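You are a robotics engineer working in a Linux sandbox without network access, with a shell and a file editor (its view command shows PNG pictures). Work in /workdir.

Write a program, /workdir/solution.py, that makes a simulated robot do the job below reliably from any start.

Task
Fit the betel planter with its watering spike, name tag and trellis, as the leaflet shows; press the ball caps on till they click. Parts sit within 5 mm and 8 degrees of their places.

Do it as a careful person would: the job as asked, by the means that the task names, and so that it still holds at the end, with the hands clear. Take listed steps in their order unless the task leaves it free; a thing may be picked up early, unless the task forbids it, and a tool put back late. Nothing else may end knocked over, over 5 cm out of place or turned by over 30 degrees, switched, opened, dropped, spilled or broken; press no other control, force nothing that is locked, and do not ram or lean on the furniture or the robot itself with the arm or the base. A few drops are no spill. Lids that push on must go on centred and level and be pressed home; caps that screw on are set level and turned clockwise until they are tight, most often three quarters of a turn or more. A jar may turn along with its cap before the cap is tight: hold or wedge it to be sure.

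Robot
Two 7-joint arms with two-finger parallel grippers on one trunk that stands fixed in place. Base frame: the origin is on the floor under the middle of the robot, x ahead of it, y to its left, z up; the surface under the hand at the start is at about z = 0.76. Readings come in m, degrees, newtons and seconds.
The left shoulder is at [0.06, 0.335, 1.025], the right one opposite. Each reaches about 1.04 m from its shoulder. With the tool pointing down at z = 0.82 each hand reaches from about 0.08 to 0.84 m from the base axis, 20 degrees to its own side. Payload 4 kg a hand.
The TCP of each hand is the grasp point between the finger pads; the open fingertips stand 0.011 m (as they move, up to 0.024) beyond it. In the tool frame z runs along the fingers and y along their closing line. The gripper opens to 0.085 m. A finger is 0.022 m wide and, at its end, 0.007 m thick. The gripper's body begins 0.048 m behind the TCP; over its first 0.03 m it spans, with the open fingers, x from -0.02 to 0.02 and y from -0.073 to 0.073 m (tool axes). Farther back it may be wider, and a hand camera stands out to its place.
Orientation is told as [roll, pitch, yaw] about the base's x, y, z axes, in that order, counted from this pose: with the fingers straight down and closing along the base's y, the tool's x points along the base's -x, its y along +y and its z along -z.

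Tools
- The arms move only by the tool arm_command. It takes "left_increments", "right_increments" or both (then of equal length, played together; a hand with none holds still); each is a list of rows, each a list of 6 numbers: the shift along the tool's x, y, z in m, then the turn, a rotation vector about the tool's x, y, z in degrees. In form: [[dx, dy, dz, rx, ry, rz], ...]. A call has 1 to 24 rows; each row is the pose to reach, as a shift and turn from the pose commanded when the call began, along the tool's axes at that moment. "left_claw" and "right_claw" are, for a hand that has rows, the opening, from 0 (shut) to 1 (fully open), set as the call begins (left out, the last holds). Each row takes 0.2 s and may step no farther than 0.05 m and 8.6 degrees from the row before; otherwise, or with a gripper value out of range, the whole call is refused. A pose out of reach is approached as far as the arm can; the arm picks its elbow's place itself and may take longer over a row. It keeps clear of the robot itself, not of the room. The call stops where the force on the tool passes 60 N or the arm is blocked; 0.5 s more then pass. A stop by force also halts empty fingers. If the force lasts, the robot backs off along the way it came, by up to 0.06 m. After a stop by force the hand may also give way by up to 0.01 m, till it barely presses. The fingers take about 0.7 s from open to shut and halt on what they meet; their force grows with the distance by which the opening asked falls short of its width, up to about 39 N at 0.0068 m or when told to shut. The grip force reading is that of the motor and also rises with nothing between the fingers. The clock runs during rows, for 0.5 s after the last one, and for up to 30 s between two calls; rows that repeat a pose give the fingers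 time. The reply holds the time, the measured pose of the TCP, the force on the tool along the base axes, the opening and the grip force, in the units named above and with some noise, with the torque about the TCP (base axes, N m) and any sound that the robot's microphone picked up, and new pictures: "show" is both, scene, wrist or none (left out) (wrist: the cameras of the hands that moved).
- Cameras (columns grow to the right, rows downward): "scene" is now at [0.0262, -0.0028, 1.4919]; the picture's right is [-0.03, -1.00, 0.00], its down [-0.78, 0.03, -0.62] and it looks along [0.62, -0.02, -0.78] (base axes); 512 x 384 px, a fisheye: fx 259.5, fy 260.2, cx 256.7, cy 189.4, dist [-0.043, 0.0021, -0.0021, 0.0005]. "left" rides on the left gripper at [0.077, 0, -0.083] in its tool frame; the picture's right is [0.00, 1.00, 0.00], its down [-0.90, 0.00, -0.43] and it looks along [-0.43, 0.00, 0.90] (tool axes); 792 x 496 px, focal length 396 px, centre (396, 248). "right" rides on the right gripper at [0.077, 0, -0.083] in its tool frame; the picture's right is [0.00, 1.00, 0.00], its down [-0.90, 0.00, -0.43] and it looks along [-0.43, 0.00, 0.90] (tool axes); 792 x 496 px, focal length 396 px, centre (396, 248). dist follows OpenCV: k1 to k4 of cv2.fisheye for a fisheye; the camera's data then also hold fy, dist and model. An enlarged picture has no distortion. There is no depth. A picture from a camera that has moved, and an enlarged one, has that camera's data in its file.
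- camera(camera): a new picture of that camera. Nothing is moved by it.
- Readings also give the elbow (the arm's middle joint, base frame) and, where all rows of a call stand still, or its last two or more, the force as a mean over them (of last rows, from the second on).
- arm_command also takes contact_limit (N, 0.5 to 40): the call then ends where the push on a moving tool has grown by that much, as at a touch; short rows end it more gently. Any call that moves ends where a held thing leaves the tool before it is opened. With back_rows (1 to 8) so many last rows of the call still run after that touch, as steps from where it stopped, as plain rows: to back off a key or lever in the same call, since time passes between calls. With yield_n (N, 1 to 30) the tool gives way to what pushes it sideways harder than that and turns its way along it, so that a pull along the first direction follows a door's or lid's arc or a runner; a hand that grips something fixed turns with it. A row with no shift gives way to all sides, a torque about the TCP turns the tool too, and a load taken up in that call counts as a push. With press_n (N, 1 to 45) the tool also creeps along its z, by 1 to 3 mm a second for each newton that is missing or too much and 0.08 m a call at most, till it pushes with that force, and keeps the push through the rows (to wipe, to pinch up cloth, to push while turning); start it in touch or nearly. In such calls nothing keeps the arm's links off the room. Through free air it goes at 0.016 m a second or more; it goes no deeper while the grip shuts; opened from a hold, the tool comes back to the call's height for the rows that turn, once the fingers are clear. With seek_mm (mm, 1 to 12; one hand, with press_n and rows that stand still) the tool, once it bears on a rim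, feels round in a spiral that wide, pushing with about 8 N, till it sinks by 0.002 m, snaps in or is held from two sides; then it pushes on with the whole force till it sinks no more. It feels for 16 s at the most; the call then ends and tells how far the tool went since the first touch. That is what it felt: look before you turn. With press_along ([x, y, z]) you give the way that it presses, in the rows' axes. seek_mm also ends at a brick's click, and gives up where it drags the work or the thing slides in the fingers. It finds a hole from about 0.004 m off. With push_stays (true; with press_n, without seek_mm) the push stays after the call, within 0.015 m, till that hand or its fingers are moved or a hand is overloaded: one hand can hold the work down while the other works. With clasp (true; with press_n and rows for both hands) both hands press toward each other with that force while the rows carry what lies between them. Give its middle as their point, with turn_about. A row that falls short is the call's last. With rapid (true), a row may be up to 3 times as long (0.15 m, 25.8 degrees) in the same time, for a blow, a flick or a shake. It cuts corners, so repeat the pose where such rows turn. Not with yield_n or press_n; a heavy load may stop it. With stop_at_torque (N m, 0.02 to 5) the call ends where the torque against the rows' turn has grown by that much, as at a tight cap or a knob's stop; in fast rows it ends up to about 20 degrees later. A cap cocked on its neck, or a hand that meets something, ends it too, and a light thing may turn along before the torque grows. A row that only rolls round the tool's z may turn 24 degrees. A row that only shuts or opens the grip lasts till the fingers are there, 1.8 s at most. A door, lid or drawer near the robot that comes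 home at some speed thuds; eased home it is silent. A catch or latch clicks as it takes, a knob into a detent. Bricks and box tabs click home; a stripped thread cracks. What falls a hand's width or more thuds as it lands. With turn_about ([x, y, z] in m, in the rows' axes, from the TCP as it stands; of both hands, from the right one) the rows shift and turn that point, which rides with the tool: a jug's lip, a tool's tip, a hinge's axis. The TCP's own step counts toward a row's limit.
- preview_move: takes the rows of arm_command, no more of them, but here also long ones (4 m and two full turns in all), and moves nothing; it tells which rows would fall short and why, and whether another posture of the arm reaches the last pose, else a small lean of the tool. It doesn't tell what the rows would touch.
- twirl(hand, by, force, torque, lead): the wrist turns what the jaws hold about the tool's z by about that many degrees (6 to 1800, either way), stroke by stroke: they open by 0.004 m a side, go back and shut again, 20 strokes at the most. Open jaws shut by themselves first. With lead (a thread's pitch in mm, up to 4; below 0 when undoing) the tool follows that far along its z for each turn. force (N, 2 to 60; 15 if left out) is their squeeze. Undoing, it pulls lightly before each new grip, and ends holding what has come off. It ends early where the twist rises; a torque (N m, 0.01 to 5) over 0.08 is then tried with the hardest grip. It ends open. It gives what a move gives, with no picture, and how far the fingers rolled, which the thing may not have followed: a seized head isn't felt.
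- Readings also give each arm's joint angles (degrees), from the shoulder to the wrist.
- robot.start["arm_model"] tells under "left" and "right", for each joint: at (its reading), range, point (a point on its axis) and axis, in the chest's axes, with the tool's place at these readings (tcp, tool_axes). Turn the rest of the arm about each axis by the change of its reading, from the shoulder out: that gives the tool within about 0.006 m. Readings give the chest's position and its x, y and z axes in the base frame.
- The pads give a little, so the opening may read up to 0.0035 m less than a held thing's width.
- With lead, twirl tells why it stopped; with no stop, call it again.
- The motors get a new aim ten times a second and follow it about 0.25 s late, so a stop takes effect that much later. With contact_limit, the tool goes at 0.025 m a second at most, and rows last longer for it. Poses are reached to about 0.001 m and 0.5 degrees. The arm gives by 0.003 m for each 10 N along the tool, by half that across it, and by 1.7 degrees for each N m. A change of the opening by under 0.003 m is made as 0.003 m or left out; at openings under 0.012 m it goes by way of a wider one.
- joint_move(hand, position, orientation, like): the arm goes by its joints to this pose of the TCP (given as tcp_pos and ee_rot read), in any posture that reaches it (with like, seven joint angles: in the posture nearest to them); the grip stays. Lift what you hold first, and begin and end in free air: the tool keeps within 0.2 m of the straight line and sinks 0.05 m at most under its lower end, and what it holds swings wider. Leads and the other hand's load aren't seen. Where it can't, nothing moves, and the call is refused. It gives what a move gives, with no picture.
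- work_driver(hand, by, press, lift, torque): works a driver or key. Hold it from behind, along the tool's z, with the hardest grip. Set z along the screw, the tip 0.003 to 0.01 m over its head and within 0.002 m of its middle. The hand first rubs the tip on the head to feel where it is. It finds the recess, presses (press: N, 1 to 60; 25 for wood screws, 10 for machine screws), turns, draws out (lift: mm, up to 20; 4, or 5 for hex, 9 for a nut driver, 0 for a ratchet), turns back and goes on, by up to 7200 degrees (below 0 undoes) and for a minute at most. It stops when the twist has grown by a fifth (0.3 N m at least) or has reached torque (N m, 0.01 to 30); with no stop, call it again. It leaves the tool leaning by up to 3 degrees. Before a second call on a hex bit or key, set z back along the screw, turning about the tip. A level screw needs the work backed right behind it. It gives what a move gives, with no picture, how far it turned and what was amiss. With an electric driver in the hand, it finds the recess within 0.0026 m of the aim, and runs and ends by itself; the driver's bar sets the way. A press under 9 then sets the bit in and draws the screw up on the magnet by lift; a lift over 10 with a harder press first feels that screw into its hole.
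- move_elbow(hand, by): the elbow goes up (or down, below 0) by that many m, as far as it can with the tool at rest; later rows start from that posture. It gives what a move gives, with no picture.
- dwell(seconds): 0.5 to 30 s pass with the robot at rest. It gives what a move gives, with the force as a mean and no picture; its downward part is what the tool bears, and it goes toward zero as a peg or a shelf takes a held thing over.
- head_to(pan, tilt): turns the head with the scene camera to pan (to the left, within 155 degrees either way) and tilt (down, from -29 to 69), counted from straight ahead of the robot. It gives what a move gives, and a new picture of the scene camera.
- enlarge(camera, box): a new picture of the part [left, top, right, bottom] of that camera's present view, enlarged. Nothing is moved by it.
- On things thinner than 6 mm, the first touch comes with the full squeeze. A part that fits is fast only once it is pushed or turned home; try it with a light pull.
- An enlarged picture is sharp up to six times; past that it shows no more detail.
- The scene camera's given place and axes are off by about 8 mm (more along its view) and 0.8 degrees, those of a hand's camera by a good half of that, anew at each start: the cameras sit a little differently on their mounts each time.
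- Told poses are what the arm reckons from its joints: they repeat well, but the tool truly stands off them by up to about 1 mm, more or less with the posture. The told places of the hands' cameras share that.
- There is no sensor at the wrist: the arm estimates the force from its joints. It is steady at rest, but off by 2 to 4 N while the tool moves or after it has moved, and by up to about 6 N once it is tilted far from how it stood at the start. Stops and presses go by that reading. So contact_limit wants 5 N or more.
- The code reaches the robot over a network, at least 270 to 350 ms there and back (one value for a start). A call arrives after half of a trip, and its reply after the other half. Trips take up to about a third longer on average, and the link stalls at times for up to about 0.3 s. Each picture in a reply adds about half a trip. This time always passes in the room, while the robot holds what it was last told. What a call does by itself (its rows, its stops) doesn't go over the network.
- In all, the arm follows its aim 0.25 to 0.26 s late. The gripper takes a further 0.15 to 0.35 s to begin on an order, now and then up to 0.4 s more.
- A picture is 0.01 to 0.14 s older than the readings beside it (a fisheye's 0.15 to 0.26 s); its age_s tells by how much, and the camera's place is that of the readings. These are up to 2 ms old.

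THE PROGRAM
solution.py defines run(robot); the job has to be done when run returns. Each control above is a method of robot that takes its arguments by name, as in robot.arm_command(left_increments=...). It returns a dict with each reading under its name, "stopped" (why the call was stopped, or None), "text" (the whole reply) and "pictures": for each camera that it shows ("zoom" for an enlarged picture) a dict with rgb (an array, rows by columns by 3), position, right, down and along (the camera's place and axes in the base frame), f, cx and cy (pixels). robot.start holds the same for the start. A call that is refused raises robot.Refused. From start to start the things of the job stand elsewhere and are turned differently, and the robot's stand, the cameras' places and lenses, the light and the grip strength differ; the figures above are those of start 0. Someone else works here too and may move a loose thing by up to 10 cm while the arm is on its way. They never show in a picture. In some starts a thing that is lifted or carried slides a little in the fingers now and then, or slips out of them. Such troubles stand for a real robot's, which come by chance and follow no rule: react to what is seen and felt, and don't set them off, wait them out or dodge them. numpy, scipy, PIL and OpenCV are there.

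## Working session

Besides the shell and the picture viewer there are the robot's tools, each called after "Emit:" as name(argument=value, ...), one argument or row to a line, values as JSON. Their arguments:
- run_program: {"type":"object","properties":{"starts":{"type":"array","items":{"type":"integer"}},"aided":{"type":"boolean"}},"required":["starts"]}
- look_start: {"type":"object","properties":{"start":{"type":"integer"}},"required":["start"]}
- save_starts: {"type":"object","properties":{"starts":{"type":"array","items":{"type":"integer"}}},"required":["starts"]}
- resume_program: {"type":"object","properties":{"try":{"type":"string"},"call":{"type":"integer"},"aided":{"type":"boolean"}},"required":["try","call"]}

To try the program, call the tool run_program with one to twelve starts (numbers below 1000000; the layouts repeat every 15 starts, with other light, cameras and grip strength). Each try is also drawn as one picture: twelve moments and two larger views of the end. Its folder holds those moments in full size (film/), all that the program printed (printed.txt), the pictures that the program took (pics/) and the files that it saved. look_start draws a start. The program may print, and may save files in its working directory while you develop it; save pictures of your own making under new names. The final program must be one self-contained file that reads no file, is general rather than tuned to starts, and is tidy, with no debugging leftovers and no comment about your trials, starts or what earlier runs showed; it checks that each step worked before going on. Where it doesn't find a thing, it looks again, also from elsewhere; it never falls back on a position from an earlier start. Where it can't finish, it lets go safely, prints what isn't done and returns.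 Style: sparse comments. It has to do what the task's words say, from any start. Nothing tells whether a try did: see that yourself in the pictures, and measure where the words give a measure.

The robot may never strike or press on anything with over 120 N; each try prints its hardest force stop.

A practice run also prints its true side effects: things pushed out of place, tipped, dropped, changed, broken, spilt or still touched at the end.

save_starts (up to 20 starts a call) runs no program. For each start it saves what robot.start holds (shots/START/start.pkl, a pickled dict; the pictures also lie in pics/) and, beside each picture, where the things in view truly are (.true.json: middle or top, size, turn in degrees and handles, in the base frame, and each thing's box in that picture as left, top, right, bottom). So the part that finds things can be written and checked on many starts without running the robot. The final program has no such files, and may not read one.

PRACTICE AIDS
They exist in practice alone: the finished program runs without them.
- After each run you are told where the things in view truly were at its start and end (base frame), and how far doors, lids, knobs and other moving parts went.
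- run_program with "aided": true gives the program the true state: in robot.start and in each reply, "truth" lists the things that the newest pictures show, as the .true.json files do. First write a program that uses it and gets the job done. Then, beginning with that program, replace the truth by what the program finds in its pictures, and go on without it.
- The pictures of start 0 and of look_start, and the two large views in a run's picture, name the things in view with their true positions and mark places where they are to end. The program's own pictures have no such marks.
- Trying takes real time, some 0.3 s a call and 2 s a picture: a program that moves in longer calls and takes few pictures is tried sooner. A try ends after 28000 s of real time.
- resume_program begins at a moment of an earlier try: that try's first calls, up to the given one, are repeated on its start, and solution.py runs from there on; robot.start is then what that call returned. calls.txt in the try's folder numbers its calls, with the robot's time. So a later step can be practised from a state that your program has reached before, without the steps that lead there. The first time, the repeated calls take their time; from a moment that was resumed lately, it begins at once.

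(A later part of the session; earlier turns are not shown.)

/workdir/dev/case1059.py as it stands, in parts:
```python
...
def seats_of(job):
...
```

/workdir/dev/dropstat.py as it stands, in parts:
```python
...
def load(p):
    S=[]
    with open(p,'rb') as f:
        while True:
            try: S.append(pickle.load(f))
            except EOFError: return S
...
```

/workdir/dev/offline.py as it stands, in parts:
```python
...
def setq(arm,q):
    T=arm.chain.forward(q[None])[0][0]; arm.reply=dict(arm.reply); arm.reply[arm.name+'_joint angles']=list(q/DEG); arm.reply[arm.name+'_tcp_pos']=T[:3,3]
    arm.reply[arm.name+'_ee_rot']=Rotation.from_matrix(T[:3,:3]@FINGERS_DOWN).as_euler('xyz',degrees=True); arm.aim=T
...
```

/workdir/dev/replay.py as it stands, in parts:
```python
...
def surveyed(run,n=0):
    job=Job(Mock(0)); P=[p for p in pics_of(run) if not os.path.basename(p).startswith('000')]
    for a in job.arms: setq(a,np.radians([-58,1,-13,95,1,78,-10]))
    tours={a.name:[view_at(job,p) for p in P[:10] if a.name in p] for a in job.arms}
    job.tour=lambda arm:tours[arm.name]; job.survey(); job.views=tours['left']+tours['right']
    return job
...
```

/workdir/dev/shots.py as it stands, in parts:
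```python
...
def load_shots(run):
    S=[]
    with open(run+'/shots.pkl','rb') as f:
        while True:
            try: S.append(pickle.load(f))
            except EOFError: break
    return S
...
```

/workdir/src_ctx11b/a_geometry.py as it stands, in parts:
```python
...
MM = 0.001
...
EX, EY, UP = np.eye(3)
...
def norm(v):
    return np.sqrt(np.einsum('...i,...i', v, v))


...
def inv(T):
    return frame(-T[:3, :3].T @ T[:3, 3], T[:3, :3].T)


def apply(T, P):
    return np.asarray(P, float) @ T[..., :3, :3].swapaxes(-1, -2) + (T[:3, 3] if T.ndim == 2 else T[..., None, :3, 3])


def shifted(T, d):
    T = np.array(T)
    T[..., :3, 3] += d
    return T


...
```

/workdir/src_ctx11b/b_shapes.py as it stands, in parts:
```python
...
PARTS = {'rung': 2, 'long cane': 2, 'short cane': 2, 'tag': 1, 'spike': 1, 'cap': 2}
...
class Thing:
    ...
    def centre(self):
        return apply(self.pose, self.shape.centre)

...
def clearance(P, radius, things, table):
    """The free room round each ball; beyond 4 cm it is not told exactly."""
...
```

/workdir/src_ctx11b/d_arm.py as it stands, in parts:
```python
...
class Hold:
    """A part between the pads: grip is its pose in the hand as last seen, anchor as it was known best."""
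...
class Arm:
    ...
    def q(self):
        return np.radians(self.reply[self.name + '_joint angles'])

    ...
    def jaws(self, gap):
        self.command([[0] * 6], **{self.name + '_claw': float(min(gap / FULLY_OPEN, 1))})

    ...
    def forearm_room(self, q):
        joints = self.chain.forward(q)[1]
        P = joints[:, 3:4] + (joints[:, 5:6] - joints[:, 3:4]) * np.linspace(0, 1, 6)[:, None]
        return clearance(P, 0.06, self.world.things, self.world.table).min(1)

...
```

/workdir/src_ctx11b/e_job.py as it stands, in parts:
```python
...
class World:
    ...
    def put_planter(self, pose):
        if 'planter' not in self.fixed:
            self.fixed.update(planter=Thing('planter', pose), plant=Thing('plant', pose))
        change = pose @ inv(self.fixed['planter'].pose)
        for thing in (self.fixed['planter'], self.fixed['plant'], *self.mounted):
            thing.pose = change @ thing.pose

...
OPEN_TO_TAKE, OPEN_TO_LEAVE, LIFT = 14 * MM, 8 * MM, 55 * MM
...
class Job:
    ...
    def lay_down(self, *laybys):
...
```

```bash
cd /workdir; d=$(ls -d runs/061*304); python - <<E
import pickle, numpy as np
np.set_printoptions(precision=3, suppress=True, linewidth=200)
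t=pickle.load(open('$d/truth.pkl','rb'))
print(type(t), len(t))
try:
    print(t[-1] if not isinstance(t,dict) else list(t.items())[-1])
except Exception as e: print(e)
c=pickle.load(open('$d/calls.pkl','rb'))
print(type(c), len(c))
for i in range(314,324):
    print(i, str(c[i])[:600])
E
ls $d/film; cat dev/z_drop2.py; cat src/z_dev.py
```

```text
<class 'tuple'> 2
[{'name': 'betel planter', 'centre': [0.634, 0.058, 0.854], 'size': [0.21, 0.12, 0.187], 'yaw': -150.0, 'tilt': 0, 'foot_top_z': [0.76, 0.947]}, {'name': 'long cane', 'centre': [0.716, 0.415, 0.839], 'size': [0.017, 0.017, 0.143], 'yaw': -93.0, 'tilt': 0, 'foot_top_z': [0.768, 0.911]}, {'name': 'rung', 'centre': [0.552, -0.238, 0.782], 'size': [0.19, 0.022, 0.008], 'yaw': -86.0, 'tilt': 0, 'foot_top_z': [0.778, 0.786]}, {'name': 'short cane', 'centre': [0.626, 0.419, 0.812], 'size': [0.017, 0.017, 0.089], 'yaw': -93.0, 'tilt': 0, 'foot_top_z': [0.768, 0.857]}, {'name': 'long cane', 'centre': [0.712, 0.33, 0.839], 'size': [0.017, 0.017, 0.143], 'yaw': -93.0, 'tilt': 0, 'foot_top_z': [0.768, 0.911]}, {'name': 'rung', 'centre': [0.612, -0.234, 0.782], 'size': [0.19, 0.022, 0.008], 'yaw': -86.0, 'tilt': 0, 'foot_top_z': [0.778, 0.786]}, {'name': 'short cane', 'centre': [0.622, 0.334, 0.812], 'size': [0.017, 0.017, 0.089], 'yaw': -93.0, 'tilt': 0, 'foot_top_z': [0.768, 0.857]}, {'name': 'watering spike', 'centre': [0.701, -0.358, 0.802], 'size': [0.036, 0.036, 0.068], 'yaw': 140.0, 'tilt': 0, 'foot_top_z': [0.768, 0.836]}, {'name': 'name tag', 'centre': [0.69, -0.289, 0.807], 'size': [0.046, 0.004, 0.078], 'yaw': -86.0, 'tilt': 0, 'foot_top_z': [0.768, 0.846]}, {'name': 'ball cap', 'centre': [0.574, 0.387, 0.78], 'size': [0.023, 0.023, 0.031], 'yaw': 154.0, 'tilt': 96, 'foot_top_z': [0.767, 0.793]}, {'name': 'ball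 cap', 'centre': [0.579, 0.242, 0.78], 'size': [0.023, 0.023, 0.031], 'yaw': 86.0, 'tilt': 96, 'foot_top_z': [0.767, 0.793]}, {'name': 'cane board', 'centre': [0.652, 0.333, 0.775], 'size': [0.3, 0.22, 0.03], 'yaw': -93.0, 'tilt': 0, 'foot_top_z': [0.76, 0.79]}, {'name': 'rung board', 'centre': [0.622, -0.233, 0.782], 'size': [0.3, 0.22, 0.045], 'yaw': -86.0, 'tilt': 0, 'foot_top_z': [0.76, 0.805]}]
<class 'tuple'> 4
00_0s.png
01_31s.png
02_69s.png
03_114s.png
04_145s.png
05_183s.png
06_257s.png
07_324s.png
08_431s.png
09_548s.png
10_771s.png
11_893s.png


# practice only: let go of parts somewhere along their real way, to exercise the recovery
_mount, _travel, _armed = Job.mount, Arm.travel, []


def _mount_dropping(self, seat):
    rng = np.random.default_rng(int(abs(self.world.fixed['planter'].pose[0, 3]) * 1e9) + self.seats.index(seat))
    _armed[:] = [rng.uniform(0.03, 1)] * (rng.random() < {'cap': 0.4, 'spike': 0.8, 'tag': 0.8}.get(seat.kind, 0.55))
    log('== SEAT', seat.kind, _armed)
    try:
        _mount(self, seat)
    except Failed as failure:
        log('GAVE UP', seat.kind, failure)
        print('gave up', seat.kind, failure)
        if seat.kind not in ('spike', 'tag') or self.arm.hold:
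            raise
        self.doubt = None
        self.world.mounted.append(seat.part)
        self.world.gone = lambda thing, views, gone=self.world.gone, part=seat.part: thing is not part and gone(thing, views)


def _travel_dropping(self, goal, q):
    if not (_armed and self.hold):
        return _travel(self, goal, q)
    share = _armed.pop()
    corners = next((c for c in (self.route(q, m) for m in (0.025, 0.014, 0.006)) if c is not None), None)
    if corners is None:
        return _travel(self, goal, q)
    way = np.vstack([np.linspace(a, b, 2 + int(np.abs(b - a).max() / DEG)) for a, b in zip(corners, corners[1:])])
    stop = way[int(share * (len(way) - 1))]
    _travel(self, self.chain.forward(stop[None])[0][0], stop)
    log('PRACTICE DROP', self.hold.kind, share, self.hold.part(self.pose).centre)
    self.jaws(self.hold.width + 0.012)
    self.call('dwell', seconds=1.0)
    self.jaws(0)
    raise Failed('practice drop')


Job.mount, Arm.travel = _mount_dropping, _travel_dropping


import time as _time, pickle as _pickle, os as _os
np.set_printoptions(precision=2, suppress=True, linewidth=200)
_LOG = {'t': 0, 'n': 0, 'f': None, 'pic': {}, 'shots': 0, 'start': _time.time()}


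def log(*a):
    if _LOG['f'] is None:
        _LOG['f'] = open('log.txt', 'w')
    a = [round(float(x), 2) if isinstance(x, (float, np.floating)) else x for x in a]
    print(f"[{_LOG['n']:3d} {_LOG['t']:5.0f}s]", *a, file=_LOG['f'], flush=True)


def shot(view, things, others, name, **extra):
    _LOG['shots'] += 1
    c = view.camera
    with open('shots.pkl', 'ab') as f:
        _pickle.dump(dict(**extra, name=name, call=_LOG['n'], pic=view.serial, hand=view.hand, on_hand=c.on_hand, mount=c.mount, white=c.white,
                          f=view.f, middle=view.middle, fingers=view.fingers, things=[(t.kind, t.pose) for t in things],
                          held=[(t.kind, t.pose) for t in view.held if t not in things],
                          others=[(t.kind, t.pose) for t in others if t not in things and t.kind != 'dish']), f)


_look = Arm.look


def _logged_look(self):
    view = _look(self)
    n = _LOG['pic'][self.name] = _LOG['pic'].get(self.name, 0) + 1
    view.serial = (self.name, n)
    shot(view, [], self.world.solids, 'look')
    return view


Arm.look = _logged_look


class Logged:
    def __init__(self, robot):
        self.robot, self.start, self.Refused, self.time, self.truth = robot, robot.start, robot.Refused, 0, {}

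    def __getattr__(self, name):
        def call(**kw):
            _LOG['n'] += 1
            r = getattr(self.robot, name)(**kw)
            self.time = _LOG['t'] = r.get('time', _LOG['t'])
            for line in r.get('text', '').split('\n'):
                if 'heard' in line:
                    log('  ', line)
            if r.get('truth'):
                with open('truth.pkl', 'ab') as f:
                    _pickle.dump((_LOG['n'], r['truth']), f)
            with open('calls.pkl', 'ab') as f:
                _pickle.dump((_LOG['n'], name, {k: v for k, v in kw.items() if 'increments' not in k}, {k: v for k, v in r.items() if k not in ('pictures', 'truth')}), f)
            return r
        return callTraceback (most recent call last):
  File "<stdin>", line 11, in <module>
IndexError: tuple index out of range
```

```bash
cd /workdir; d=$(ls -d runs/061*304); python - <<E
import pickle, numpy as np
np.set_printoptions(precision=3, suppress=True, linewidth=200)
def all_(p):
    f=open(p,'rb')
    while True:
        try: yield pickle.load(f)
        except EOFError: return
for n,t in all_('$d/truth.pkl'):
    if n>=305:
        print(n,[(x['name'],x['centre'],x['tilt']) for x in t if 'long' in x['name'] or 'planter' in x['name']])
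for n,name,kw,r in all_('$d/calls.pkl'):
    if 311<=n<=325:
        print(n,name,{k:(np.round(v,2) if not isinstance(v,str) else v) for k,v in kw.items()}, r.get('left_tcp_pos'), r.get('left_force'), r.get('left_elbow'), r.get('stopped'))
E
```

```text
305 [('betel planter', [0.634, 0.058, 0.854], 0), ('long cane', [0.754, 0.14, 0.963], 1), ('long cane', [0.85, 0.139, 0.769], 90)]
306 [('betel planter', [0.634, 0.058, 0.854], 0), ('long cane', [0.754, 0.141, 0.964], 1), ('long cane', [0.85, 0.139, 0.769], 90)]
307 [('betel planter', [0.634, 0.058, 0.854], 0), ('long cane', [0.684, 0.035, 1.003], 1), ('long cane', [0.85, 0.139, 0.769], 90)]
308 [('betel planter', [0.634, 0.058, 0.854], 0), ('long cane', [0.684, 0.035, 1.003], 1), ('long cane', [0.85, 0.139, 0.769], 90)]
309 [('betel planter', [0.634, 0.058, 0.854], 0), ('long cane', [0.7, 0.095, 0.957], 1), ('long cane', [0.85, 0.139, 0.769], 90)]
310 [('betel planter', [0.634, 0.058, 0.854], 0), ('long cane', [0.7, 0.095, 0.957], 1), ('long cane', [0.85, 0.139, 0.769], 90)]
311 [('betel planter', [0.634, 0.058, 0.854], 0), ('long cane', [0.7, 0.094, 0.958], 0), ('long cane', [0.85, 0.139, 0.769], 90)]
312 [('betel planter', [0.634, 0.058, 0.854], 0), ('long cane', [0.699, 0.095, 0.922], 0), ('long cane', [0.85, 0.139, 0.769], 90)]
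313 [('betel planter', [0.634, 0.058, 0.854], 0), ('long cane', [0.699, 0.096, 0.922], 0), ('long cane', [0.85, 0.139, 0.769], 90)]
314 [('betel planter', [0.634, 0.058, 0.854], 0), ('long cane', [0.699, 0.095, 0.922], 0), ('long cane', [0.85, 0.139, 0.769], 90)]
315 [('betel planter', [0.634, 0.058, 0.854], 0), ('long cane', [0.699, 0.095, 0.922], 0), ('long cane', [0.85, 0.139, 0.769], 90)]
316 [('betel planter', [0.634, 0.058, 0.854], 0), ('long cane', [0.699, 0.095, 0.922], 1), ('long cane', [0.85, 0.139, 0.769], 90)]
317 [('betel planter', [0.634, 0.058, 0.854], 0), ('long cane', [0.652, 0.075, 1.027], 10), ('long cane', [0.85, 0.139, 0.769], 90)]
318 [('betel planter', [0.634, 0.058, 0.854], 0), ('long cane', [0.824, 0.059, 0.877], 38), ('long cane', [0.85, 0.139, 0.769], 90)]
319 [('betel planter', [0.634, 0.058, 0.854], 0), ('long cane', [0.826, 0.041, 0.8], 63), ('long cane', [0.85, 0.139, 0.769], 90)]
320 [('betel planter', [0.634, 0.058, 0.854], 0), ('long cane', [0.834, -0.007, 0.77], 92), ('long cane', [0.85, 0.139, 0.769], 90)]
321 [('betel planter', [0.634, 0.058, 0.854], 0), ('long cane', [0.841, 0.048, 0.771], 93), ('long cane', [0.858, 0.159, 0.768], 90)]
322 [('betel planter', [0.634, 0.058, 0.854], 0), ('long cane', [0.822, 0.077, 0.819], 93), ('long cane', [0.858, 0.162, 0.768], 90)]
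323 [('betel planter', [0.634, 0.058, 0.854], 0), ('long cane', [0.846, 0.068, 0.769], 90), ('long cane', [0.858, 0.162, 0.768], 90)]
324 [('betel planter', [0.634, 0.058, 0.854], 0), ('long cane', [0.846, 0.068, 0.769], 90), ('long cane', [0.858, 0.162, 0.768], 90)]
325 [('betel planter', [0.634, 0.058, 0.854], 0), ('long cane', [0.846, 0.068, 0.769], 90), ('long cane', [0.858, 0.162, 0.768], 90)]
326 [('betel planter', [0.634, 0.058, 0.854], 0), ('long cane', [0.846, 0.068, 0.769], 90), ('long cane', [0.858, 0.162, 0.768], 90)]
327 [('betel planter', [0.634, 0.058, 0.854], 0), ('long cane', [0.846, 0.068, 0.769], 90), ('long cane', [0.858, 0.162, 0.768], 90)]
328 [('betel planter', [0.634, 0.058, 0.854], 0), ('long cane', [0.846, 0.068, 0.769], 90), ('long cane', [0.858, 0.162, 0.768], 90)]
329 [('betel planter', [0.634, 0.058, 0.854], 0), ('long cane', [0.846, 0.068, 0.769], 90), ('long cane', [0.858, 0.162, 0.768], 90)]
330 [('betel planter', [0.634, 0.058, 0.854], 0), ('long cane', [0.846, 0.068, 0.769], 90), ('long cane', [0.858, 0.162, 0.768], 90)]
331 [('betel planter', [0.634, 0.058, 0.854], 0), ('long cane', [0.846, 0.068, 0.769], 90), ('long cane', [0.858, 0.162, 0.768], 90)]
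332 [('betel planter', [0.634, 0.058, 0.854], 0), ('long cane', [0.846, 0.068, 0.769], 90), ('long cane', [0.858, 0.162, 0.768], 90)]
333 [('betel planter', [0.634, 0.058, 0.854], 0), ('long cane', [0.846, 0.068, 0.769], 90), ('long cane', [0.858, 0.162, 0.768], 90)]
334 [('betel planter', [0.634, 0.058, 0.854], 0), ('long cane', [0.846, 0.068, 0.769], 90), ('long cane', [0.858, 0.162, 0.768], 90)]
335 [('betel planter', [0.634, 0.058, 0.854], 0), ('long cane', [0.846, 0.068, 0.769], 90), ('long cane', [0.858, 0.162, 0.768], 90)]
336 [('betel planter', [0.634, 0.058, 0.854], 0), ('long cane', [0.846, 0.068, 0.769], 90), ('long cane', [0.858, 0.162, 0.768], 90)]
337 [('betel planter', [0.634, 0.058, 0.854], 0), ('long cane', [0.846, 0.068, 0.769], 90), ('long cane', [0.858, 0.162, 0.768], 90)]
338 [('betel planter', [0.634, 0.058, 0.854], 0), ('long cane', [0.846, 0.068, 0.769], 90), ('long cane', [0.858, 0.162, 0.768], 90)]
339 [('betel planter', [0.634, 0.058, 0.854], 0), ('long cane', [0.846, 0.068, 0.769], 90), ('long cane', [0.858, 0.162, 0.768], 90)]
340 [('betel planter', [0.634, 0.058, 0.854], 0), ('long cane', [0.846, 0.068, 0.769], 90), ('long cane', [0.858, 0.162, 0.768], 90)]
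341 [('betel planter', [0.634, 0.058, 0.854], 0), ('long cane', [0.846, 0.068, 0.769], 90), ('long cane', [0.858, 0.162, 0.768], 90)]
342 [('betel planter', [0.634, 0.058, 0.854], 0), ('long cane', [0.846, 0.068, 0.769], 90), ('long cane', [0.858, 0.162, 0.768], 90)]
311 arm_command {} [0.6965, 0.0961, 0.9997] [-0.9, -1.2, -0.9] [0.368, 0.2551, 1.3021] None
312 arm_command {'contact_limit': np.int64(8)} [0.6954, 0.0964, 0.9635] [-1.5, 0.8, 4.4] [0.3701, 0.2589, 1.2998] None
313 arm_command {'left_claw': np.float64(0.29)} [0.6952, 0.0957, 0.9614] [0.4, -0.7, 0.5] [0.3711, 0.2581, 1.2989] None
314 arm_command {} [0.687, 0.0973, 1.0112] [0.0, -0.5, -0.3] [0.3591, 0.258, 1.3121] None
315 camera {'camera': 'left'} None None None None
316 arm_command {'left_claw': np.float64(0.0)} [0.687, 0.0974, 1.0108] [0.3, -0.1, -0.1] [0.3591, 0.258, 1.3121] None
317 joint_move {'hand': 'left', 'position': array([0.64, 0.09, 1.12]), 'orientation': array([  14.01,    7.66, -165.06]), 'like': array([  8.48,  36.38, -25.39,  47.64,   9.54,  83.41, -41.25])} [0.6373, 0.0894, 1.1153] [0.5, 2.8, -0.7] [0.307, 0.2969, 1.364] None
318 joint_move {'hand': 'left', 'position': array([0.8 , 0.1 , 0.95]), 'orientation': array([  26.34,  -23.93, -105.68]), 'like': array([ -4.3 ,  56.65, -32.59,  49.56,   2.88,  52.34, -90.02])} [0.7986, 0.1036, 0.9527] [0.2, -0.1, 0.1] [0.4091, 0.3619, 1.2579] None
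319 joint_move {'hand': 'left', 'position': array([0.8 , 0.1 , 0.85]), 'orientation': array([  26.34,  -23.93, -105.68]), 'like': array([ -5.58,  62.92, -33.03,  56.57,   4.29,  40.52, -87.22])} [0.799, 0.103, 0.852] [0.3, 1.6, 1.7] [0.4311, 0.3689, 1.2201] None
320 arm_command {'contact_limit': np.int64(8)} [0.8253, 0.0661, 0.7881] [-1.5, 0.4, 3.4] [0.4579, 0.3321, 1.1609] None
321 arm_command {'contact_limit': np.int64(8)} [0.8342, 0.1205, 0.7873] [-0.3, -1.2, 2.5] [0.4579, 0.366, 1.1562] None
322 arm_command {} [0.8148, 0.1499, 0.8353] [2.0, 1.2, -1.4] [0.4361, 0.391, 1.2032] None
323 arm_command {'left_claw': np.float64(0.59)} [0.815, 0.1498, 0.8354] [1.3, 0.3, -0.9] [0.437, 0.3909, 1.2018] None
324 joint_move {'hand': 'left', 'position': array([0.81, 0.19, 0.95]), 'orientation': array([  35.87,   13.27, -156.05]), 'like': array([-14.88,  54.83, -35.62,  58.34,   1.76,  44.89, -21.  ])} [0.8056, 0.1915, 0.9463] [-0.3, 0.0, -2.5] [0.3891, 0.422, 1.2701] None
325 joint_move {'hand': 'left', 'position': array([0.78, 0.23, 1.04]), 'orientation': array([ -0.  ,  40.  , 138.37]), 'like': array([-21.45,  44.15, -40.14,  63.88,   3.21,  46.47,  38.4 ])} [0.7761, 0.2261, 1.0442] [0.4, -0.1, 0.4] [0.328, 0.4409, 1.3291] None
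```

View /workdir/runs/061_start304/film.png

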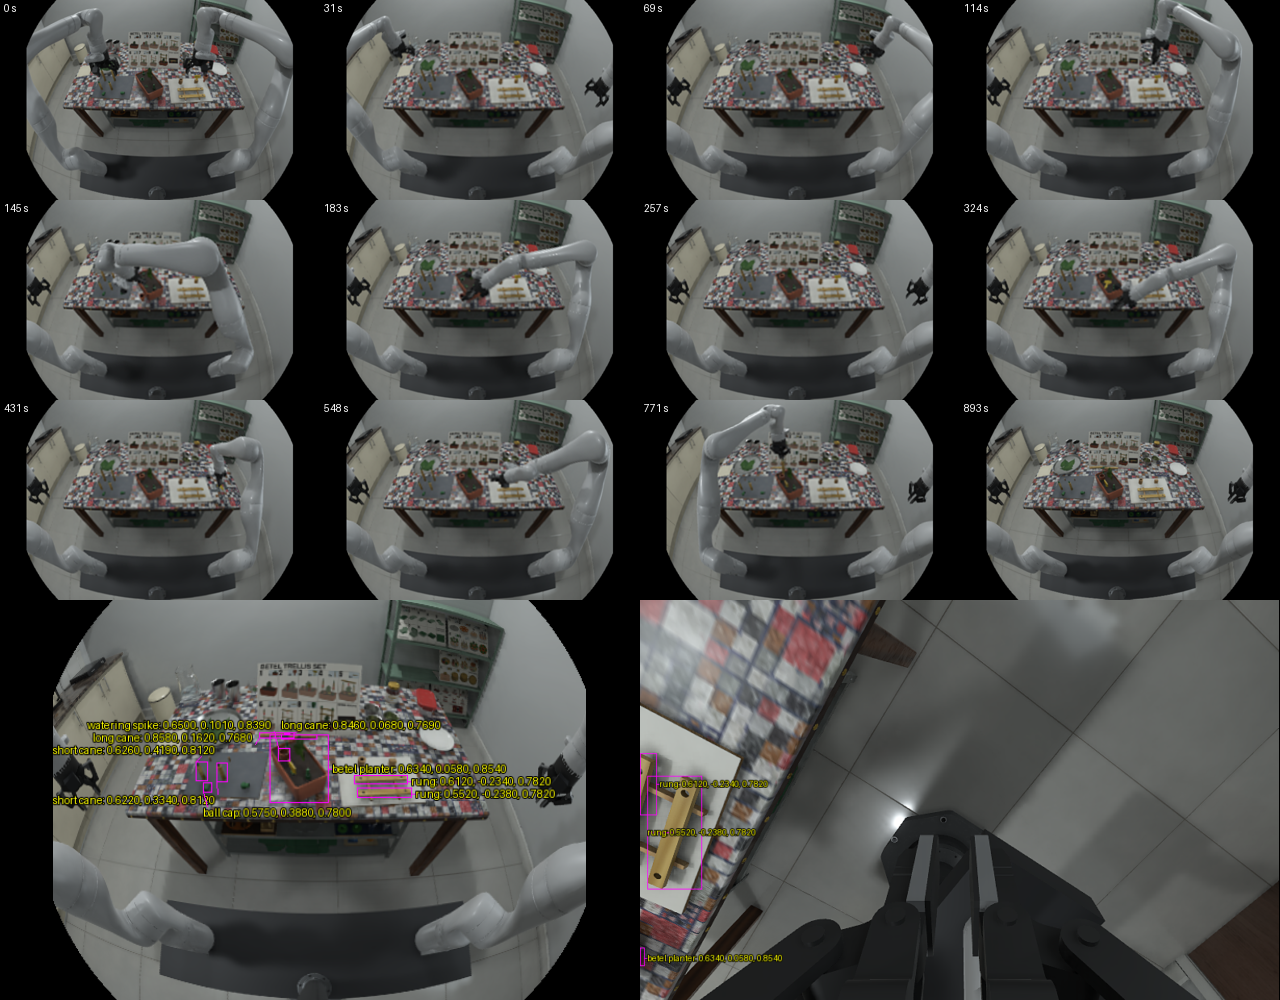

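```bash
cd /workdir; d=$(ls -d runs/061*305); grep -v "in hand\|sights" $d/log.txt | tail -75 | cut -c1-200
```

```text
[258   656s] travel left 25 2 3 [ 36.   8. -10. -33.   2.  25.  37.] [ 13.  50. -25.  35.  17.  88.  14.]
[261   667s] PRACTICE DROP long cane 0.93 [0.69 0.08 0.99]
[264   672s] FAILED practice drop
[264   672s] DROPPED 0.0
[265   674s] travel left 25 2 4 [-78.   9. -59.  90.  39. -88.  -4.] [-66.  59. -85. 125.  56.  -1.  10.]
[270   683s] travel left 25 1 3 [ 64. -49.  53. -22. -36.  29. -30.] [ -2.  10. -32. 103.  18.  28. -18.]
[274   690s] travel left 25 1 3 [  46.   19.    2.   18.   77.   52. -125.] [  44.   29.  -30.  121.   96.   79. -144.]
[278   700s] SEATED long cane 0.02 2.27 4.06
[278   700s] travel left 25 1 3 [-76.   1. -21. -28. -99. -43. 187.] [-31.  30. -50.  93.  -4.  35.  44.]
[282   713s] travel left 25 1 1 [ 38.  -1.  25. -18.  22.  17. -58.] [  6.  29. -27.  74.  20.  53. -15.]
[284   718s] travel left 25 1 2 [ 16.  -3.  -2.  16.  38.   3. -71.] [ 23.  26. -28.  91.  57.  55. -86.]
[287   724s] find long cane 0.84 [730.5 159.3 848.1] t90
[287   724s] PLAN long cane 4.06 left tilt 80.0 at [-22.   0. 138.] tool [ 0.12 -0.28 -0.95]
[288   756s] travel left 25 1 2 [-37.  23.  -7. -33. -46.  14.  18.] [-13.  49. -32.  58.   9.  68. -67.]
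[293   763s] before taking 0.85 [ 0.8   0.24 -0.51] 86.88
[295   765s] before taking 0.83 [ 0.82  0.27 -0.57] 86.81
[297   771s] gap 8.9 9.0
[298   773s] LAY DOWN [0.61 0.21 0.79] [0.5  0.87 0.  ]
[298   773s] travel left 25 3 3 [ -1.  -4.  -0.  29.   3. -10. -12.] [ -7.  53. -29.  72.  15.  62. -79.]
[299   775s] FAILED the left arm was stopped: stopped (left hand): the held thing left the tool; the commanded pose is now the measured one
[299   775s] DROPPED 0.0
[300   777s] travel left 25 1 2 [-39. -16. -27.  41. -11. -36. 112.] [-47.  30. -55.  95.  -2.  35.  43.]
[303   785s] travel left 25 1 1 [ 41.  -3.  29. -17.  20.  16. -57.] [ -6.  27. -26.  78.  17.  51. -13.]
[305   789s] travel left 25 1 2 [ 17.  -4.  -2.  17.  39.   2. -73.] [ 11.  23. -28.  95.  57.  54. -86.]
[308   795s] find long cane 0.86 [742.6 160.9 850.1] t90
[308   795s] PLAN long cane 4.06 left tilt 80.0 at [-19.   0. 137.] tool [ 0.17 -0.26 -0.95]
[309   828s] travel left 25 1 1 [-27.  26.  -6. -37. -46.  14.  12.] [-14.  49. -31.  57.  10.  67. -74.]
[313   833s] before taking 0.64 [ 0.89 -0.5  -0.61] 90.0
[315   835s] before taking 0.8 [ 0.64 -0.7  -0.71] 90.0
[317   841s] gap 8.9 9.0
[318   842s] LAY DOWN [0.61 0.21 0.79] [0.5  0.87 0.  ]
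[318   842s] LAY DOWN [0.61 0.21 0.79] [0.5  0.87 0.  ]
[318   842s] LAY DOWN [0.57 0.24 0.79] [-1.  0.  0.]
[318   842s] FAILED the long cane cannot be laid down
[318   842s] LAY DOWN [0.61 0.21 0.79] [0.5  0.87 0.  ]
[318   842s] LAY DOWN [0.57 0.24 0.79] [-1.  0.  0.]
[318   842s] place [ 0.93  0.32 -0.17] shy -1.0
[318   842s] FAILED the left arm has no free way
[318   842s] LAY DOWN [0.61 0.21 0.79] [0.5  0.87 0.  ]
[318   842s] LAY DOWN [0.57 0.24 0.79] [-1.  0.  0.]
[318   842s] place [ 0.93  0.32 -0.17] shy -1.0
[318   842s] FAILED the left arm has no free way
[318   842s] LAY DOWN [0.61 0.21 0.79] [0.5  0.87 0.  ]
[318   842s] LAY DOWN [0.57 0.24 0.79] [-1.  0.  0.]
[318   842s] place [ 0.93  0.32 -0.17] shy -1.0
[318   842s] FAILED the left arm has no free way
[318   842s] LAY DOWN [0.61 0.21 0.79] [0.5  0.87 0.  ]
[318   842s] LAY DOWN [0.57 0.24 0.79] [-1.  0.  0.]
[318   842s] place [ 0.93  0.32 -0.17] shy -1.0
[318   842s] FAILED the left arm has no free way
[318   842s] LAY DOWN [0.61 0.21 0.79] [0.5  0.87 0.  ]
[318   842s] LAY DOWN [0.57 0.24 0.79] [-1.  0.  0.]
[318   842s] place [ 0.93  0.32 -0.17] shy -1.0
[318   842s] FAILED the left arm has no free way
[318   842s] LAY DOWN [0.61 0.21 0.79] [0.5  0.87 0.  ]
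[318   842s] LAY DOWN [0.57 0.24 0.79] [-1.  0.  0.]
[318   842s] place [ 0.93  0.32 -0.17] shy -1.0
[318   842s] FAILED the left arm has no free way
[318   842s] LAY DOWN [0.61 0.21 0.79] [0.5  0.87 0.  ]
[318   842s] LAY DOWN [0.57 0.24 0.79] [-1.  0.  0.]
[318   842s] place [ 0.93  0.32 -0.17] shy -1.0
[318   842s] FAILED the left arm has no free way
[318   842s] LAY DOWN [0.61 0.21 0.79] [0.5  0.87 0.  ]
[318   842s] LAY DOWN [0.57 0.24 0.79] [-1.  0.  0.]
[318   842s] place [ 0.93  0.32 -0.17] shy -1.0
[318   842s] FAILED the left arm has no free way
[318   842s] LAY DOWN [0.61 0.21 0.79] [0.5  0.87 0.  ]
[318   842s] LAY DOWN [0.57 0.24 0.79] [-1.  0.  0.]
[318   842s] place [ 0.93  0.32 -0.17] shy -1.0
[318   842s] FAILED the left arm has no free way
[318   842s] GAVE UP long cane the left arm has no free way
[318   842s] LAY DOWN [0.61 0.21 0.79] [0.5  0.87 0.  ]
[318   842s] LAY DOWN [0.57 0.24 0.79] [-1.  0.  0.]
[319   876s] stopped stopped in row 14 (left hand): the force on the tool changed [ 0.09  0.28 63.62] [0.7, 1.2, 0.4]
[321   879s] travel left 25 1 3 [-49. -55.  17.  47.  -9.  11.  65.] [-58.   1. -13.  95.   1.  78. -10.]
```

```bash
cd /workdir; cat dev/case1052.py dev/replay.py dev/shots.py dev/goon.sh dev/z_goon.py; cat dev/ed.py
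```

```text
exec(open('/workdir/dev/case1059.py').read().split("\nif __name__=='__main__':\n    run")[0])
def held_case(run,pic,kind='long cane',index=3):
    job=surveyed(run); w=job.world; S=seats_of(job)
    w.loose=[p for p in w.loose if p.kind not in('tag','spike','long cane')]
    for s in S[:index]: s.part.pose=s.pose; w.mounted.append(s.part)
    arm=job.arm=job.left; hand=view_at(job,run+f'/pics/{pic}_left.png').hand; setq(arm,arm.chain.easiest(hand[None])[0]); arm.jaws(0.017)
    seat=S[index]; grips=inv(hand)@shifted(seat.poses,UP*(seat.depth+0.018)); arm.hold=Hold(kind,grips[np.abs(grips[:,1,1]).argmax()],0.017)
    return job,seat
if __name__=='__main__':
  for run,pic in(('1052',188),('1054',197)):
    job,seat=held_case('/workdir/runs/058_start'+run,pic); w=job.world; arm=job.arm; arm.look=lambda:arm.view_from(arm.pose); q=arm.q
    print(run,'grip',inv(arm.hold.grip)[:3,3]/MM,arm.pose[:3,2])
    with w.keeping_out(Thing(seat.kind,seat.pose)): print(' with keep-out',len(job.look_at(np.r_[w.fixed['planter'].centre[:2],0.79],0.38)))
    setq(arm,q); print(' without',len(job.look_at(np.r_[w.fixed['planter'].centre[:2],0.79],0.38)))
    for d,sl in((0.25,0),(0.25,30),(0.3,0)):
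        setq(arm,q); V=job.look_at(seat.entries.mean(0),d,sl)
        print(' mouth',d,sl,[(int((norm(v.outline(w.fixed['planter'],w.solids,[GREEN])[0]-seat.entries[0])<.022).sum()),len(v.outline(w.fixed['planter'],w.solids,[GREEN])[0])) for v in V])
# survey of a run of the final build, from its pictures alone
exec(open('/workdir/dev/offline.py').read().split("\nif __name__")[0])
def pics_of(run):
    return sorted([p for p in glob.glob(run+'/pics/*.png') if 'scene' not in p],key=lambda p:int(os.path.basename(p).split('_')[0]))
def picture(path):
    j=json.load(open(path[:-3]+'json')); j['rgb']=np.array(Image.open(path).convert('RGB'))
    for k in ('position','right','down','along'): j[k]=np.array(j[k])
    return j
def view_at(job,path,gap=FULLY_OPEN):
    arm=job.left if 'left' in path else job.right; p=picture(path)
    return View(arm.camera,told_pose(p)@inv(arm.camera.on_hand),gap,p)
def surveyed(run,n=0):
    job=Job(Mock(0)); P=[p for p in pics_of(run) if not os.path.basename(p).startswith('000')]
    for a in job.arms: setq(a,np.radians([-58,1,-13,95,1,78,-10]))
    tours={a.name:[view_at(job,p) for p in P[:10] if a.name in p] for a in job.arms}
    job.tour=lambda arm:tours[arm.name]; job.survey(); job.views=tours['left']+tours['right']
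    return job
def map_image(job):
    c=job.world.cloth; G=np.moveaxis(np.indices((400,900)),0,-1)*c.CELL+c.CORNER
    im=np.zeros((400,900,3),'u1'); im[c.bare>0]=(90,160,90); im[c.strange>-0.008]=(60,60,200); im[c.strange>0]=(40,40,250)
    im[clearance(np.dstack([G,np.full(G.shape[:2],0.764)]),0,job.world.solids,0)<0]=(200,200,200)
    return im
def top_view(job,view,z=0.0):
    c=job.world.cloth; G=np.moveaxis(np.indices((400,900)),0,-1)*c.CELL+c.CORNER
    return cv2.remap(view.rgb[...,::-1],view.project(np.dstack([G,np.full(G.shape[:2],job.world.table+z)])).astype('f4'),None,cv2.INTER_LINEAR)
import sys,os; sys.path.insert(0,'/workdir/dev')
exec(open('/workdir/dev/load.py').read())
def load_shots(run):
    S=[]
    with open(run+'/shots.pkl','rb') as f:
        while True:
            try: S.append(pickle.load(f))
            except EOFError: break
    return S
def load_truth(run):
    S=[]
    with open(run+'/truth.pkl','rb') as f:
        while True:
            try: S.append(pickle.load(f))
            except EOFError: break
    return S
def view_of(run,s):
    hand,n=s['pic']; fs=[f for f in sorted(glob.glob(f'{run}/pics/*_{hand}.png'),key=lambda f:int(os.path.basename(f).split('_')[0])) if not os.path.basename(f).startswith('000_')]
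    rgb=np.array(Image.open(fs[n-1]).convert('RGB'))
    c=Camera.__new__(Camera); c.on_hand,c.mount,c.white=s['on_hand'],s['mount'],s['white']
    c.lens=dict(rgb=rgb,f=s['f'],cx=s['middle'][0]+.5,cy=s['middle'][1]+.5)
    v=View(c,s['hand'],0.02); v.fingers=s['fingers']; v.held=[Thing(*t) for t in s['held']]
    return v,[Thing(*t) for t in s['things']],[Thing(*t) for t in s['others']]
if __name__=='__main__':
    run,a,b=sys.argv[1],int(sys.argv[2]),int(sys.argv[3]); names=sys.argv[4].split(',') if len(sys.argv)>4 else None
    rad=float(sys.argv[5]) if len(sys.argv)>5 else None
    ims=[]
    for s in load_shots(run):
        if a<=s['call']<=b and (s['name'] in names if names and names!=['all'] else s['name']!='look'):
            v,things,others=view_of(run,s)
            if s['name']=='look': im=draw(v,others,others,0.66)
            else: im=draw(v,things,things+others,box=(things[0].centre,rad or min(things[0].shape.radius*1.3+0.012,0.12),396))
            cv2.putText(im,f"{s['call']} {s['name']}",(4,14),0,0.5,(255,255,255),1); ims.append(im)
    pack(ims,'/tmp/s.png')
#!/bin/bash
# goon.sh RUN DONE HELD UNTIL
cd /workdir; sed "s/@RUN/$1/; s/@DONE/$2/; s/@HELD/$3/; s/@UNTIL/$4/" dev/z_goon.py > src/zz_t.py; python dev/build.py; rm src/zz_t.py


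# practice only: go on from an earlier try
import glob as _glob, json as _json
from PIL import Image as _Image
_RUN, _DONE, _HELD, _UNTIL = '@RUN', @DONE, @HELD, @UNTIL
_mount, _survey = Job.mount, Job.survey


def _old_view(arm, path):
    j = _json.load(open(path[:-3] + 'json'))
    j['rgb'] = np.array(_Image.open(path).convert('RGB'))
    for k in ('position', 'right', 'down', 'along'):
        j[k] = np.array(j[k])
    return View(arm.camera, told_pose(j) @ inv(arm.camera.on_hand), FULLY_OPEN, j)


def _old_survey(self):
    P = sorted(p for p in _glob.glob(f'/workdir/runs/{_RUN}/pics/*.png') if 'scene' not in p and '/000' not in p)[:10]
    self.tour = lambda arm: [_old_view(arm, p) for p in P if arm.name in p]
    _survey(self)
    del self.tour


def _mount_rest(self, seat):
    w, i = self.world, self.seats.index(seat)
    if i < _DONE:
        w.loose.remove(next(p for p in w.loose if p.kind == seat.kind))
        seat.part.pose = seat.pose
        return w.mounted.append(seat.part)
    if i == _DONE and _HELD:
        arm = self.arm = getattr(self, _HELD)
        w.loose.remove(next(p for p in w.loose if p.kind == seat.kind))
        grips = inv(arm.pose) @ shifted(seat.poses, UP * (seat.depth + 0.018))
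        grip = grips[np.abs(grips[:, 1, 1]).argmax()]
        grip[1, 3] = 0
        arm.hold = Hold(seat.kind, grip, 17 * MM)
    _mount(self, seat)
    if i == _UNTIL:
        self.look_at(seat.part.centre, 0.3, 30)
        raise Failed('practice ends')


Job.mount, Job.survey = _mount_rest, _old_survey
_run = run


def run(robot):
    for name in ('left', 'right'):
        robot.start['pictures'][name] = robot.camera(camera=name)['pictures'][name]
    _run(robot)
def sub(path, old, new, count=1):
    path='/workdir/src/'+{'a':'a_geometry','b':'b_shapes','c':'c_vision','d':'d_arm','e':'e_job','z':'z_dev'}[path]+'.py'
    s=open(path).read(); assert old in s, (path, old[:60]); open(path,'w').write(s.replace(old,new,count))
def between(path, start, end, new):
    path='/workdir/src/'+{'a':'a_geometry','b':'b_shapes','c':'c_vision','d':'d_arm','e':'e_job','z':'z_dev'}[path]+'.py'
    s=open(path).read(); i=s.index(start); j=s.index(end,i) if end else len(s); open(path,'w').write(s[:i]+new+s[j:])
```

```bash
cd /workdir; cat dev/offline.py | head -60; cat dev/case1059.py | head -20; cat dev/dropplan.py | head -70
```

```text
import os,json,warnings; warnings.simplefilter('ignore')
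exec(open('/workdir/dev/load.py').read())
class Mock:
    class Refused(Exception): pass
    def __init__(s,n): s.start=pickle.load(open(f'/workdir/shots/{n}/start.pkl','rb'))
def setq(arm,q):
    T=arm.chain.forward(q[None])[0][0]; arm.reply=dict(arm.reply); arm.reply[arm.name+'_joint angles']=list(q/DEG); arm.reply[arm.name+'_tcp_pos']=T[:3,3]
    arm.reply[arm.name+'_ee_rot']=Rotation.from_matrix(T[:3,:3]@FINGERS_DOWN).as_euler('xyz',degrees=True); arm.aim=T
Arm.hop=lambda s,goal,q:setq(s,q)
def _line(s,*goals,**k):
    for g in goals: setq(s,s.posture(g,s.q))
Arm.line=_line
def _jaws(s,g): s.reply=dict(s.reply); s.reply[s.name+'_finger_gap']=g
Arm.jaws=_jaws
def build(n):
    truth={}
    for f in glob.glob(f'/workdir/shots/{n}/pics/*.true.json'):
        for t in json.load(open(f))['things']: truth[(t['name'],tuple(t['centre']))]=t
    if os.path.exists(f'/workdir/runs/014_start{n}/log.pkl'):
        for r in pickle.load(open(f'/workdir/runs/014_start{n}/log.pkl','rb')):
            for t in r['truth']:
                if not any(k[0]==t['name'] and norm(np.array(k[1])-t['centre'])<.02 for k in truth): truth[(t['name'],tuple(t['centre']))]=t
    truth=list(truth.values()); job=Job(Mock(n)); w=job.world
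    for t in true_things(truth):
        if t.kind in PARTS: w.loose.append(t)
        else: w.fixed[t.kind]=t
    w.gone=lambda *a:False; w.find=lambda *a:[]; w.take_stock([])
    p=w.fixed['planter'].pose[:3,3]
    w.keep_out={'leaflet':Thing('leaflet',frame(p+0.18*EX)@spin(30,EY)),'clutter':Thing('clutter',frame((max(p[0]+.3,.95),0,.76)))}
    for a in job.arms: setq(a,np.radians([-58,1,-13,95,1,78,-10]))
    planter=w.fixed['planter']
    far_first = sorted(PEGS, key=lambda x: -x * planter.pose[0, 0])
    lower = [Seat('long cane', 25, (planter, (x, 0, 115))) for x in far_first]
    joints = [(seat.part, (0, 0, 143)) for seat in lower]
    upper = [Seat('short cane', 25, joint) for joint in joints]
    tips = [(seat.part, (0, 0, 89)) for seat in upper]
    job.seats = [Seat('spike', 35, (planter, (*SOCKET, 80))), Seat('tag', 40.5, (planter, (*SLOT, 80.5))),*lower, Seat('rung', 33, *joints), *upper, Seat('rung', 19, *tips),*(Seat('cap', 11, tip) for tip in tips)]
    return job
def sim(job,seat):
    w=job.world; t0=time.time(); msg=''
    for attempt in range(4):
        parts=sorted([p for p in w.loose if p.kind==seat.kind],key=lambda p:norm(p.centre-seat.pose[:3,3])); target=seat
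        if seat.kind=='tag' and parts[0].pose[2,2]<.7: target=Seat('tag',30,(w.fixed['rack'],(60,65,38)))
        for limit in (EASY,np.inf):
            plan=next(filter(None,(job.plan(p,target,limit) for p in parts)),None)
            if plan: break
            plan,t2=next(filter(None,(job.detour(p,[target],limit) for p in parts)),(None,None))
            if plan: target=t2; break
        if not plan: return msg+'NO PLAN'
        arm,part,part.pose,hand,width,q,_=plan
        msg+=f"{arm.name[0]}{'W' if width>.04 else ''} c{job.cost:.1f} t{np.arctan2(hand[0,2]+hand[1,2],-hand[2,2])/DEG:.0f}"
        job.use(arm); arm.jaws(width+OPEN_TO_TAKE); above=part.pose@hand@offset(z=-100)
        S=job.sights([(part,(part.pose@hand@offset(z=12))[:3,3])],above,arm.posture(above,q)); arm.travel(*S[0]); msg+=f' s{len(S)}'
        w.loose.remove(part); arm.jaws(width); arm.line(above,part.pose@hand); arm.hold=Hold(part.kind,inv(hand),width); arm.line(shifted(arm.aim,UP*LIFT))
        pl=job.easiest_placing(target)
        if not pl: return msg+' NO PLACING'
        hover=shifted(target.poses[pl[0]]@hand,UP*(target.depth+.018))
        if isinstance(target,Seat):
            S=job.sights([(t,e) for (t,_),e in zip(target.mouths,target.entries)],hover,arm.posture(hover,pl.q)); arm.travel(*S[0]); msg+=f'{len(S)}'
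        else: arm.travel(hover,arm.posture(hover,pl.q))
exec(open('/workdir/dev/replay.py').read())
def seats_of(job):
    planter=job.world.fixed['planter']
    far_first = sorted(PEGS, key=lambda x: -x * planter.pose[0, 0])
    lower = [Seat('long cane', 25, (planter, (x, 0, 115))) for x in far_first]
    joints = [(seat.part, (0, 0, 143)) for seat in lower]
    upper = [Seat('short cane', 25, joint) for joint in joints]
    tips = [(seat.part, (0, 0, 89)) for seat in upper]
    job.seats = [Seat('spike', 35, (planter, (*SOCKET, 80))), Seat('tag', 40.5, (planter, (*SLOT, 80.5))),*lower, Seat('rung', 33, *joints), *upper, Seat('rung', 19, *tips),*(Seat('cap', 11, tip) for tip in tips)]
    return job.seats
if __name__=='__main__':
    run='/workdir/runs/058_start1059'
    job=surveyed(run); w=job.world; S=seats_of(job)
    w.loose=[p for p in w.loose if p.kind not in('tag','spike')]; w.mounted.append(S[0].part)
    w.take_stock([view_at(job,run+f'/pics/{n}_right.png',0.05) for n in(119,123,125)])
    tag=[p for p in w.loose if p.kind=='tag'][0]; print(tag.centre*1000,tag.pose[:3,2],tag.surface[:,2].min()*1000,w.table*1000)
    print([(t.kind,round(clearance(tag.surface,0,[t],0).min()*1000,1),t.pose[:3,3]) for t in w.things if t is not tag and clearance(tag.surface,0,[t],0).min()<0.1])
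    poses=tag.pose@turns('tag'); res=[]
    for cost,hand,width in grasps('tag',True):
        way=ways(poses@hand,(0,0.015,0.035,0.06,0.1),(0.025,LIFT))
exec(open('/workdir/dev/offline.py').read().split("\nif __name__")[0])
_s=open('/workdir/dev/dropset.py').read().split("\nif __name__")[0].split('\n',1)[1]
exec(open('/workdir/dev/shots.py').read().split("if __name__")[0].split("load.py').read())")[1]); exec(_s)
def scene(d,first):
    m=Mock(0); m.start=pickle.load(open(d['run']+'/start.pkl','rb')); job=Job(m); w=job.world; w.table=d['table']; w.keep_out={}
    for k,p in d['before']:
        t=Thing(k,p)
        if k in PARTS:
            if any(k==k2 and np.allclose(p,p2) for k2,p2 in first): w.loose.append(t)
        elif k in('leaflet','clutter'): w.keep_out[k]=t
        else: w.fixed[k]=t
    for a in job.arms: setq(a,np.radians([-58,1,-13,95,1,78,-10]))
    planter=w.fixed['planter']
    far_first = sorted(PEGS, key=lambda x: -x * planter.pose[0, 0])
    lower = [Seat('long cane', 25, (planter, (x, 0, 115))) for x in far_first]
    joints = [(seat.part, (0, 0, 143)) for seat in lower]
    upper = [Seat('short cane', 25, joint) for joint in joints]
    tips = [(seat.part, (0, 0, 89)) for seat in upper]
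    job.seats = [Seat('spike', 35, (planter, (*SOCKET, 80))), Seat('tag', 40.5, (planter, (*SLOT, 80.5))),*lower, Seat('rung', 33, *joints), *upper, Seat('rung', 19, *tips),*(Seat('cap', 11, tip) for tip in tips)]
    mine=[s for s in job.seats if s.kind==d['kind']]; left=sum(p.kind==d['kind'] for p in w.loose)
    seat=mine[0] if left else mine[-1]
    for s in job.seats[:job.seats.index(seat)]: s.part.pose=s.pose; w.mounted.append(s.part)
    if d['kind']=='short cane' or d['kind']=='cap': pass
    return job,seat
def refind(d,job):
    views=[view_of(d['run'],s)[0] for s in d['shots']]
    w=World(); w.table=d['table']; w.fixed=job.world.fixed; w.loose=[Thing(k,p) for k,p in d['before'] if k in PARTS]
    return w.find(d['kind'],views,1)
def cases():
    first={}
    for d in samples():
        first.setdefault(d['run'],d['before'])
        if d['true'] and d['true']['centre'][2]>.7: yield d,first[d['run']]
_r=Arm.route
def route(s,goal,margin):
    r=_r(s,goal,margin)
    if r is None and margin<.01:
        T=s.chain.forward(np.array([s.q,goal]))[0]; B=s.balls
        per=[{t.kind:round(float(clearance(apply(h,B[:,:3]),B[:,3],[t],0).min()/MM),1) for t in s.world.things if clearance(apply(h,B[:,:3]),B[:,3],[t],0).min()<.02} for h in T]
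        print('   noroute',bool(s.hold),(s.q/DEG).round(),(goal/DEG).round(),T[:,:3,3].round(2).tolist(),per)
    return r
Arm.route=route
if __name__=='__main__':
    a=sys.argv[1:]
    for i,(d,first) in enumerate(cases()):
        if (a[0] in '01' and i%2!=int(a[0])) or (a[0] not in '01' and d['name'] not in a): continue
        job,seat=scene(d,first); w=job.world; t0=time.time()
        f=refind(d,job)
        if not f or norm(f[0].centre-d['true']['centre'])>.012: print(d['name'],d['kind'],'NOT FOUND',flush=True); continue
        others=[p for p in w.loose if p.kind==seat.kind]
        for p in others: p.kind='other'
        w.loose.append(f[0])
        try: msg=sim(job,seat)
        except Failed as e: msg='FAILED '+str(e)
        print(d['name'],d['kind'],d['true']['tilt'],msg,f'T{time.time()-t0:.0f}',flush=True)
```

```bash
cd /workdir; cat > dev/state.py <<'E'
# the world as a dev run knew it at a call
exec(open('/workdir/dev/case1059.py').read().split("\nif __name__=='__main__':\n    run")[0])
exec(open('/workdir/dev/shots.py').read().split("if __name__")[0].split("load.py').read())")[1])
def calls_of(run):
    f=open(run+'/calls.pkl','rb'); out={}
    while True:
        try: n,name,kw,r=pickle.load(f); out[n]=(name,kw,r)
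        except EOFError: return out
def state(run,call,done):
    run=glob.glob('/workdir/runs/'+run)[0]; job=surveyed(run); w=job.world; S=seats_of(job)
    s=[s for s in load_shots(run) if s['name']=='look' and s['call']<=call][-1]
    things=[Thing(*t) for t in s['others']]
    w.put_planter(next(t.pose for t in things if t.kind=='planter'))
    for seat in S[:done]: seat.part.pose=seat.pose; w.mounted.append(seat.part)
    w.loose=[t for t in things if t.kind in PARTS and not any(t.kind==m.kind and norm(t.centre-m.centre)<.01 for m in w.mounted)]
    C=calls_of(run)
    for a in job.arms:
        r=[C[n][2] for n in sorted(C) if n<=call and a.name+'_joint angles' in C[n][2]][-1]
        setq(a,np.radians(r[a.name+'_joint angles'])); a.jaws(r[a.name+'_finger_gap'])
    job.arm=getattr(job,s['pic'][0]); job.run=run
    return job,S
def near(job,hand,B,lim=.03):
    return {t.kind:round(float(c/MM),1) for t in job.world.things if (c:=clearance(apply(hand,B[:,:3]),B[:,3],[t],0).min())<lim}
E
cat > /tmp/t.py <<'E'
exec(open('/workdir/dev/state.py').read())
job,S=state('061*305',318,2); w=job.world; arm=job.arm
sh=[s for s in load_shots(job.run) if s['name']=='take' and s['call']<=318][-1]
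part=Thing(*sh['things'][0]); w.loose=[p for p in w.loose if norm(p.centre-part.centre)>.02]
arm.hold=Hold('long cane',inv(arm.pose)@shifted(part.pose,LIFT*UP),0.009)
print([ (t.kind,t.centre.round(3)) for t in w.solids])
print(near(job,arm.pose,arm.balls), arm.forearm_room(arm.q[None]))
for up in (0,.02,.05,.1): print(up,near(job,shifted(arm.pose,UP*up),arm.balls))
try: job.lay_down()
except Failed as e: print(e)
E
python /tmp/t.py 2>&1 | tail -20
```

```text
[('planter', array([0.71, 0.11, 0.82])), ('plant', array([0.7 , 0.12, 0.89])), ('rack', array([ 0.62, -0.19,  0.78])), ('stand', array([0.6 , 0.43, 0.78])), ('dish', array([0.91, 0.51, 0.76])), ('dish', array([ 0.86, -0.49,  0.76])), ('rung', array([ 0.55, -0.19,  0.78])), ('rung', array([ 0.61, -0.19,  0.78])), ('short cane', array([0.57, 0.43, 0.81])), ('short cane', array([0.57, 0.51, 0.81])), ('cap', array([0.62, 0.29, 0.78])), ('cap', array([0.61, 0.34, 0.78])), ('long cane', array([0.77, 0.15, 0.92])), ('spike', array([0.69, 0.06, 0.84])), ('tag', array([0.75, 0.1 , 0.84]))]
{'plant': -7.7, 'long cane': 10.3, 'tag': 23.5} [0.3]
0 {'plant': -7.7, 'long cane': 10.3, 'tag': 23.5}
0.02 {'plant': -7.1, 'long cane': 10.3}
0.05 {'plant': 9.0, 'long cane': 10.3}
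0.1 {'long cane': 20.2}
```

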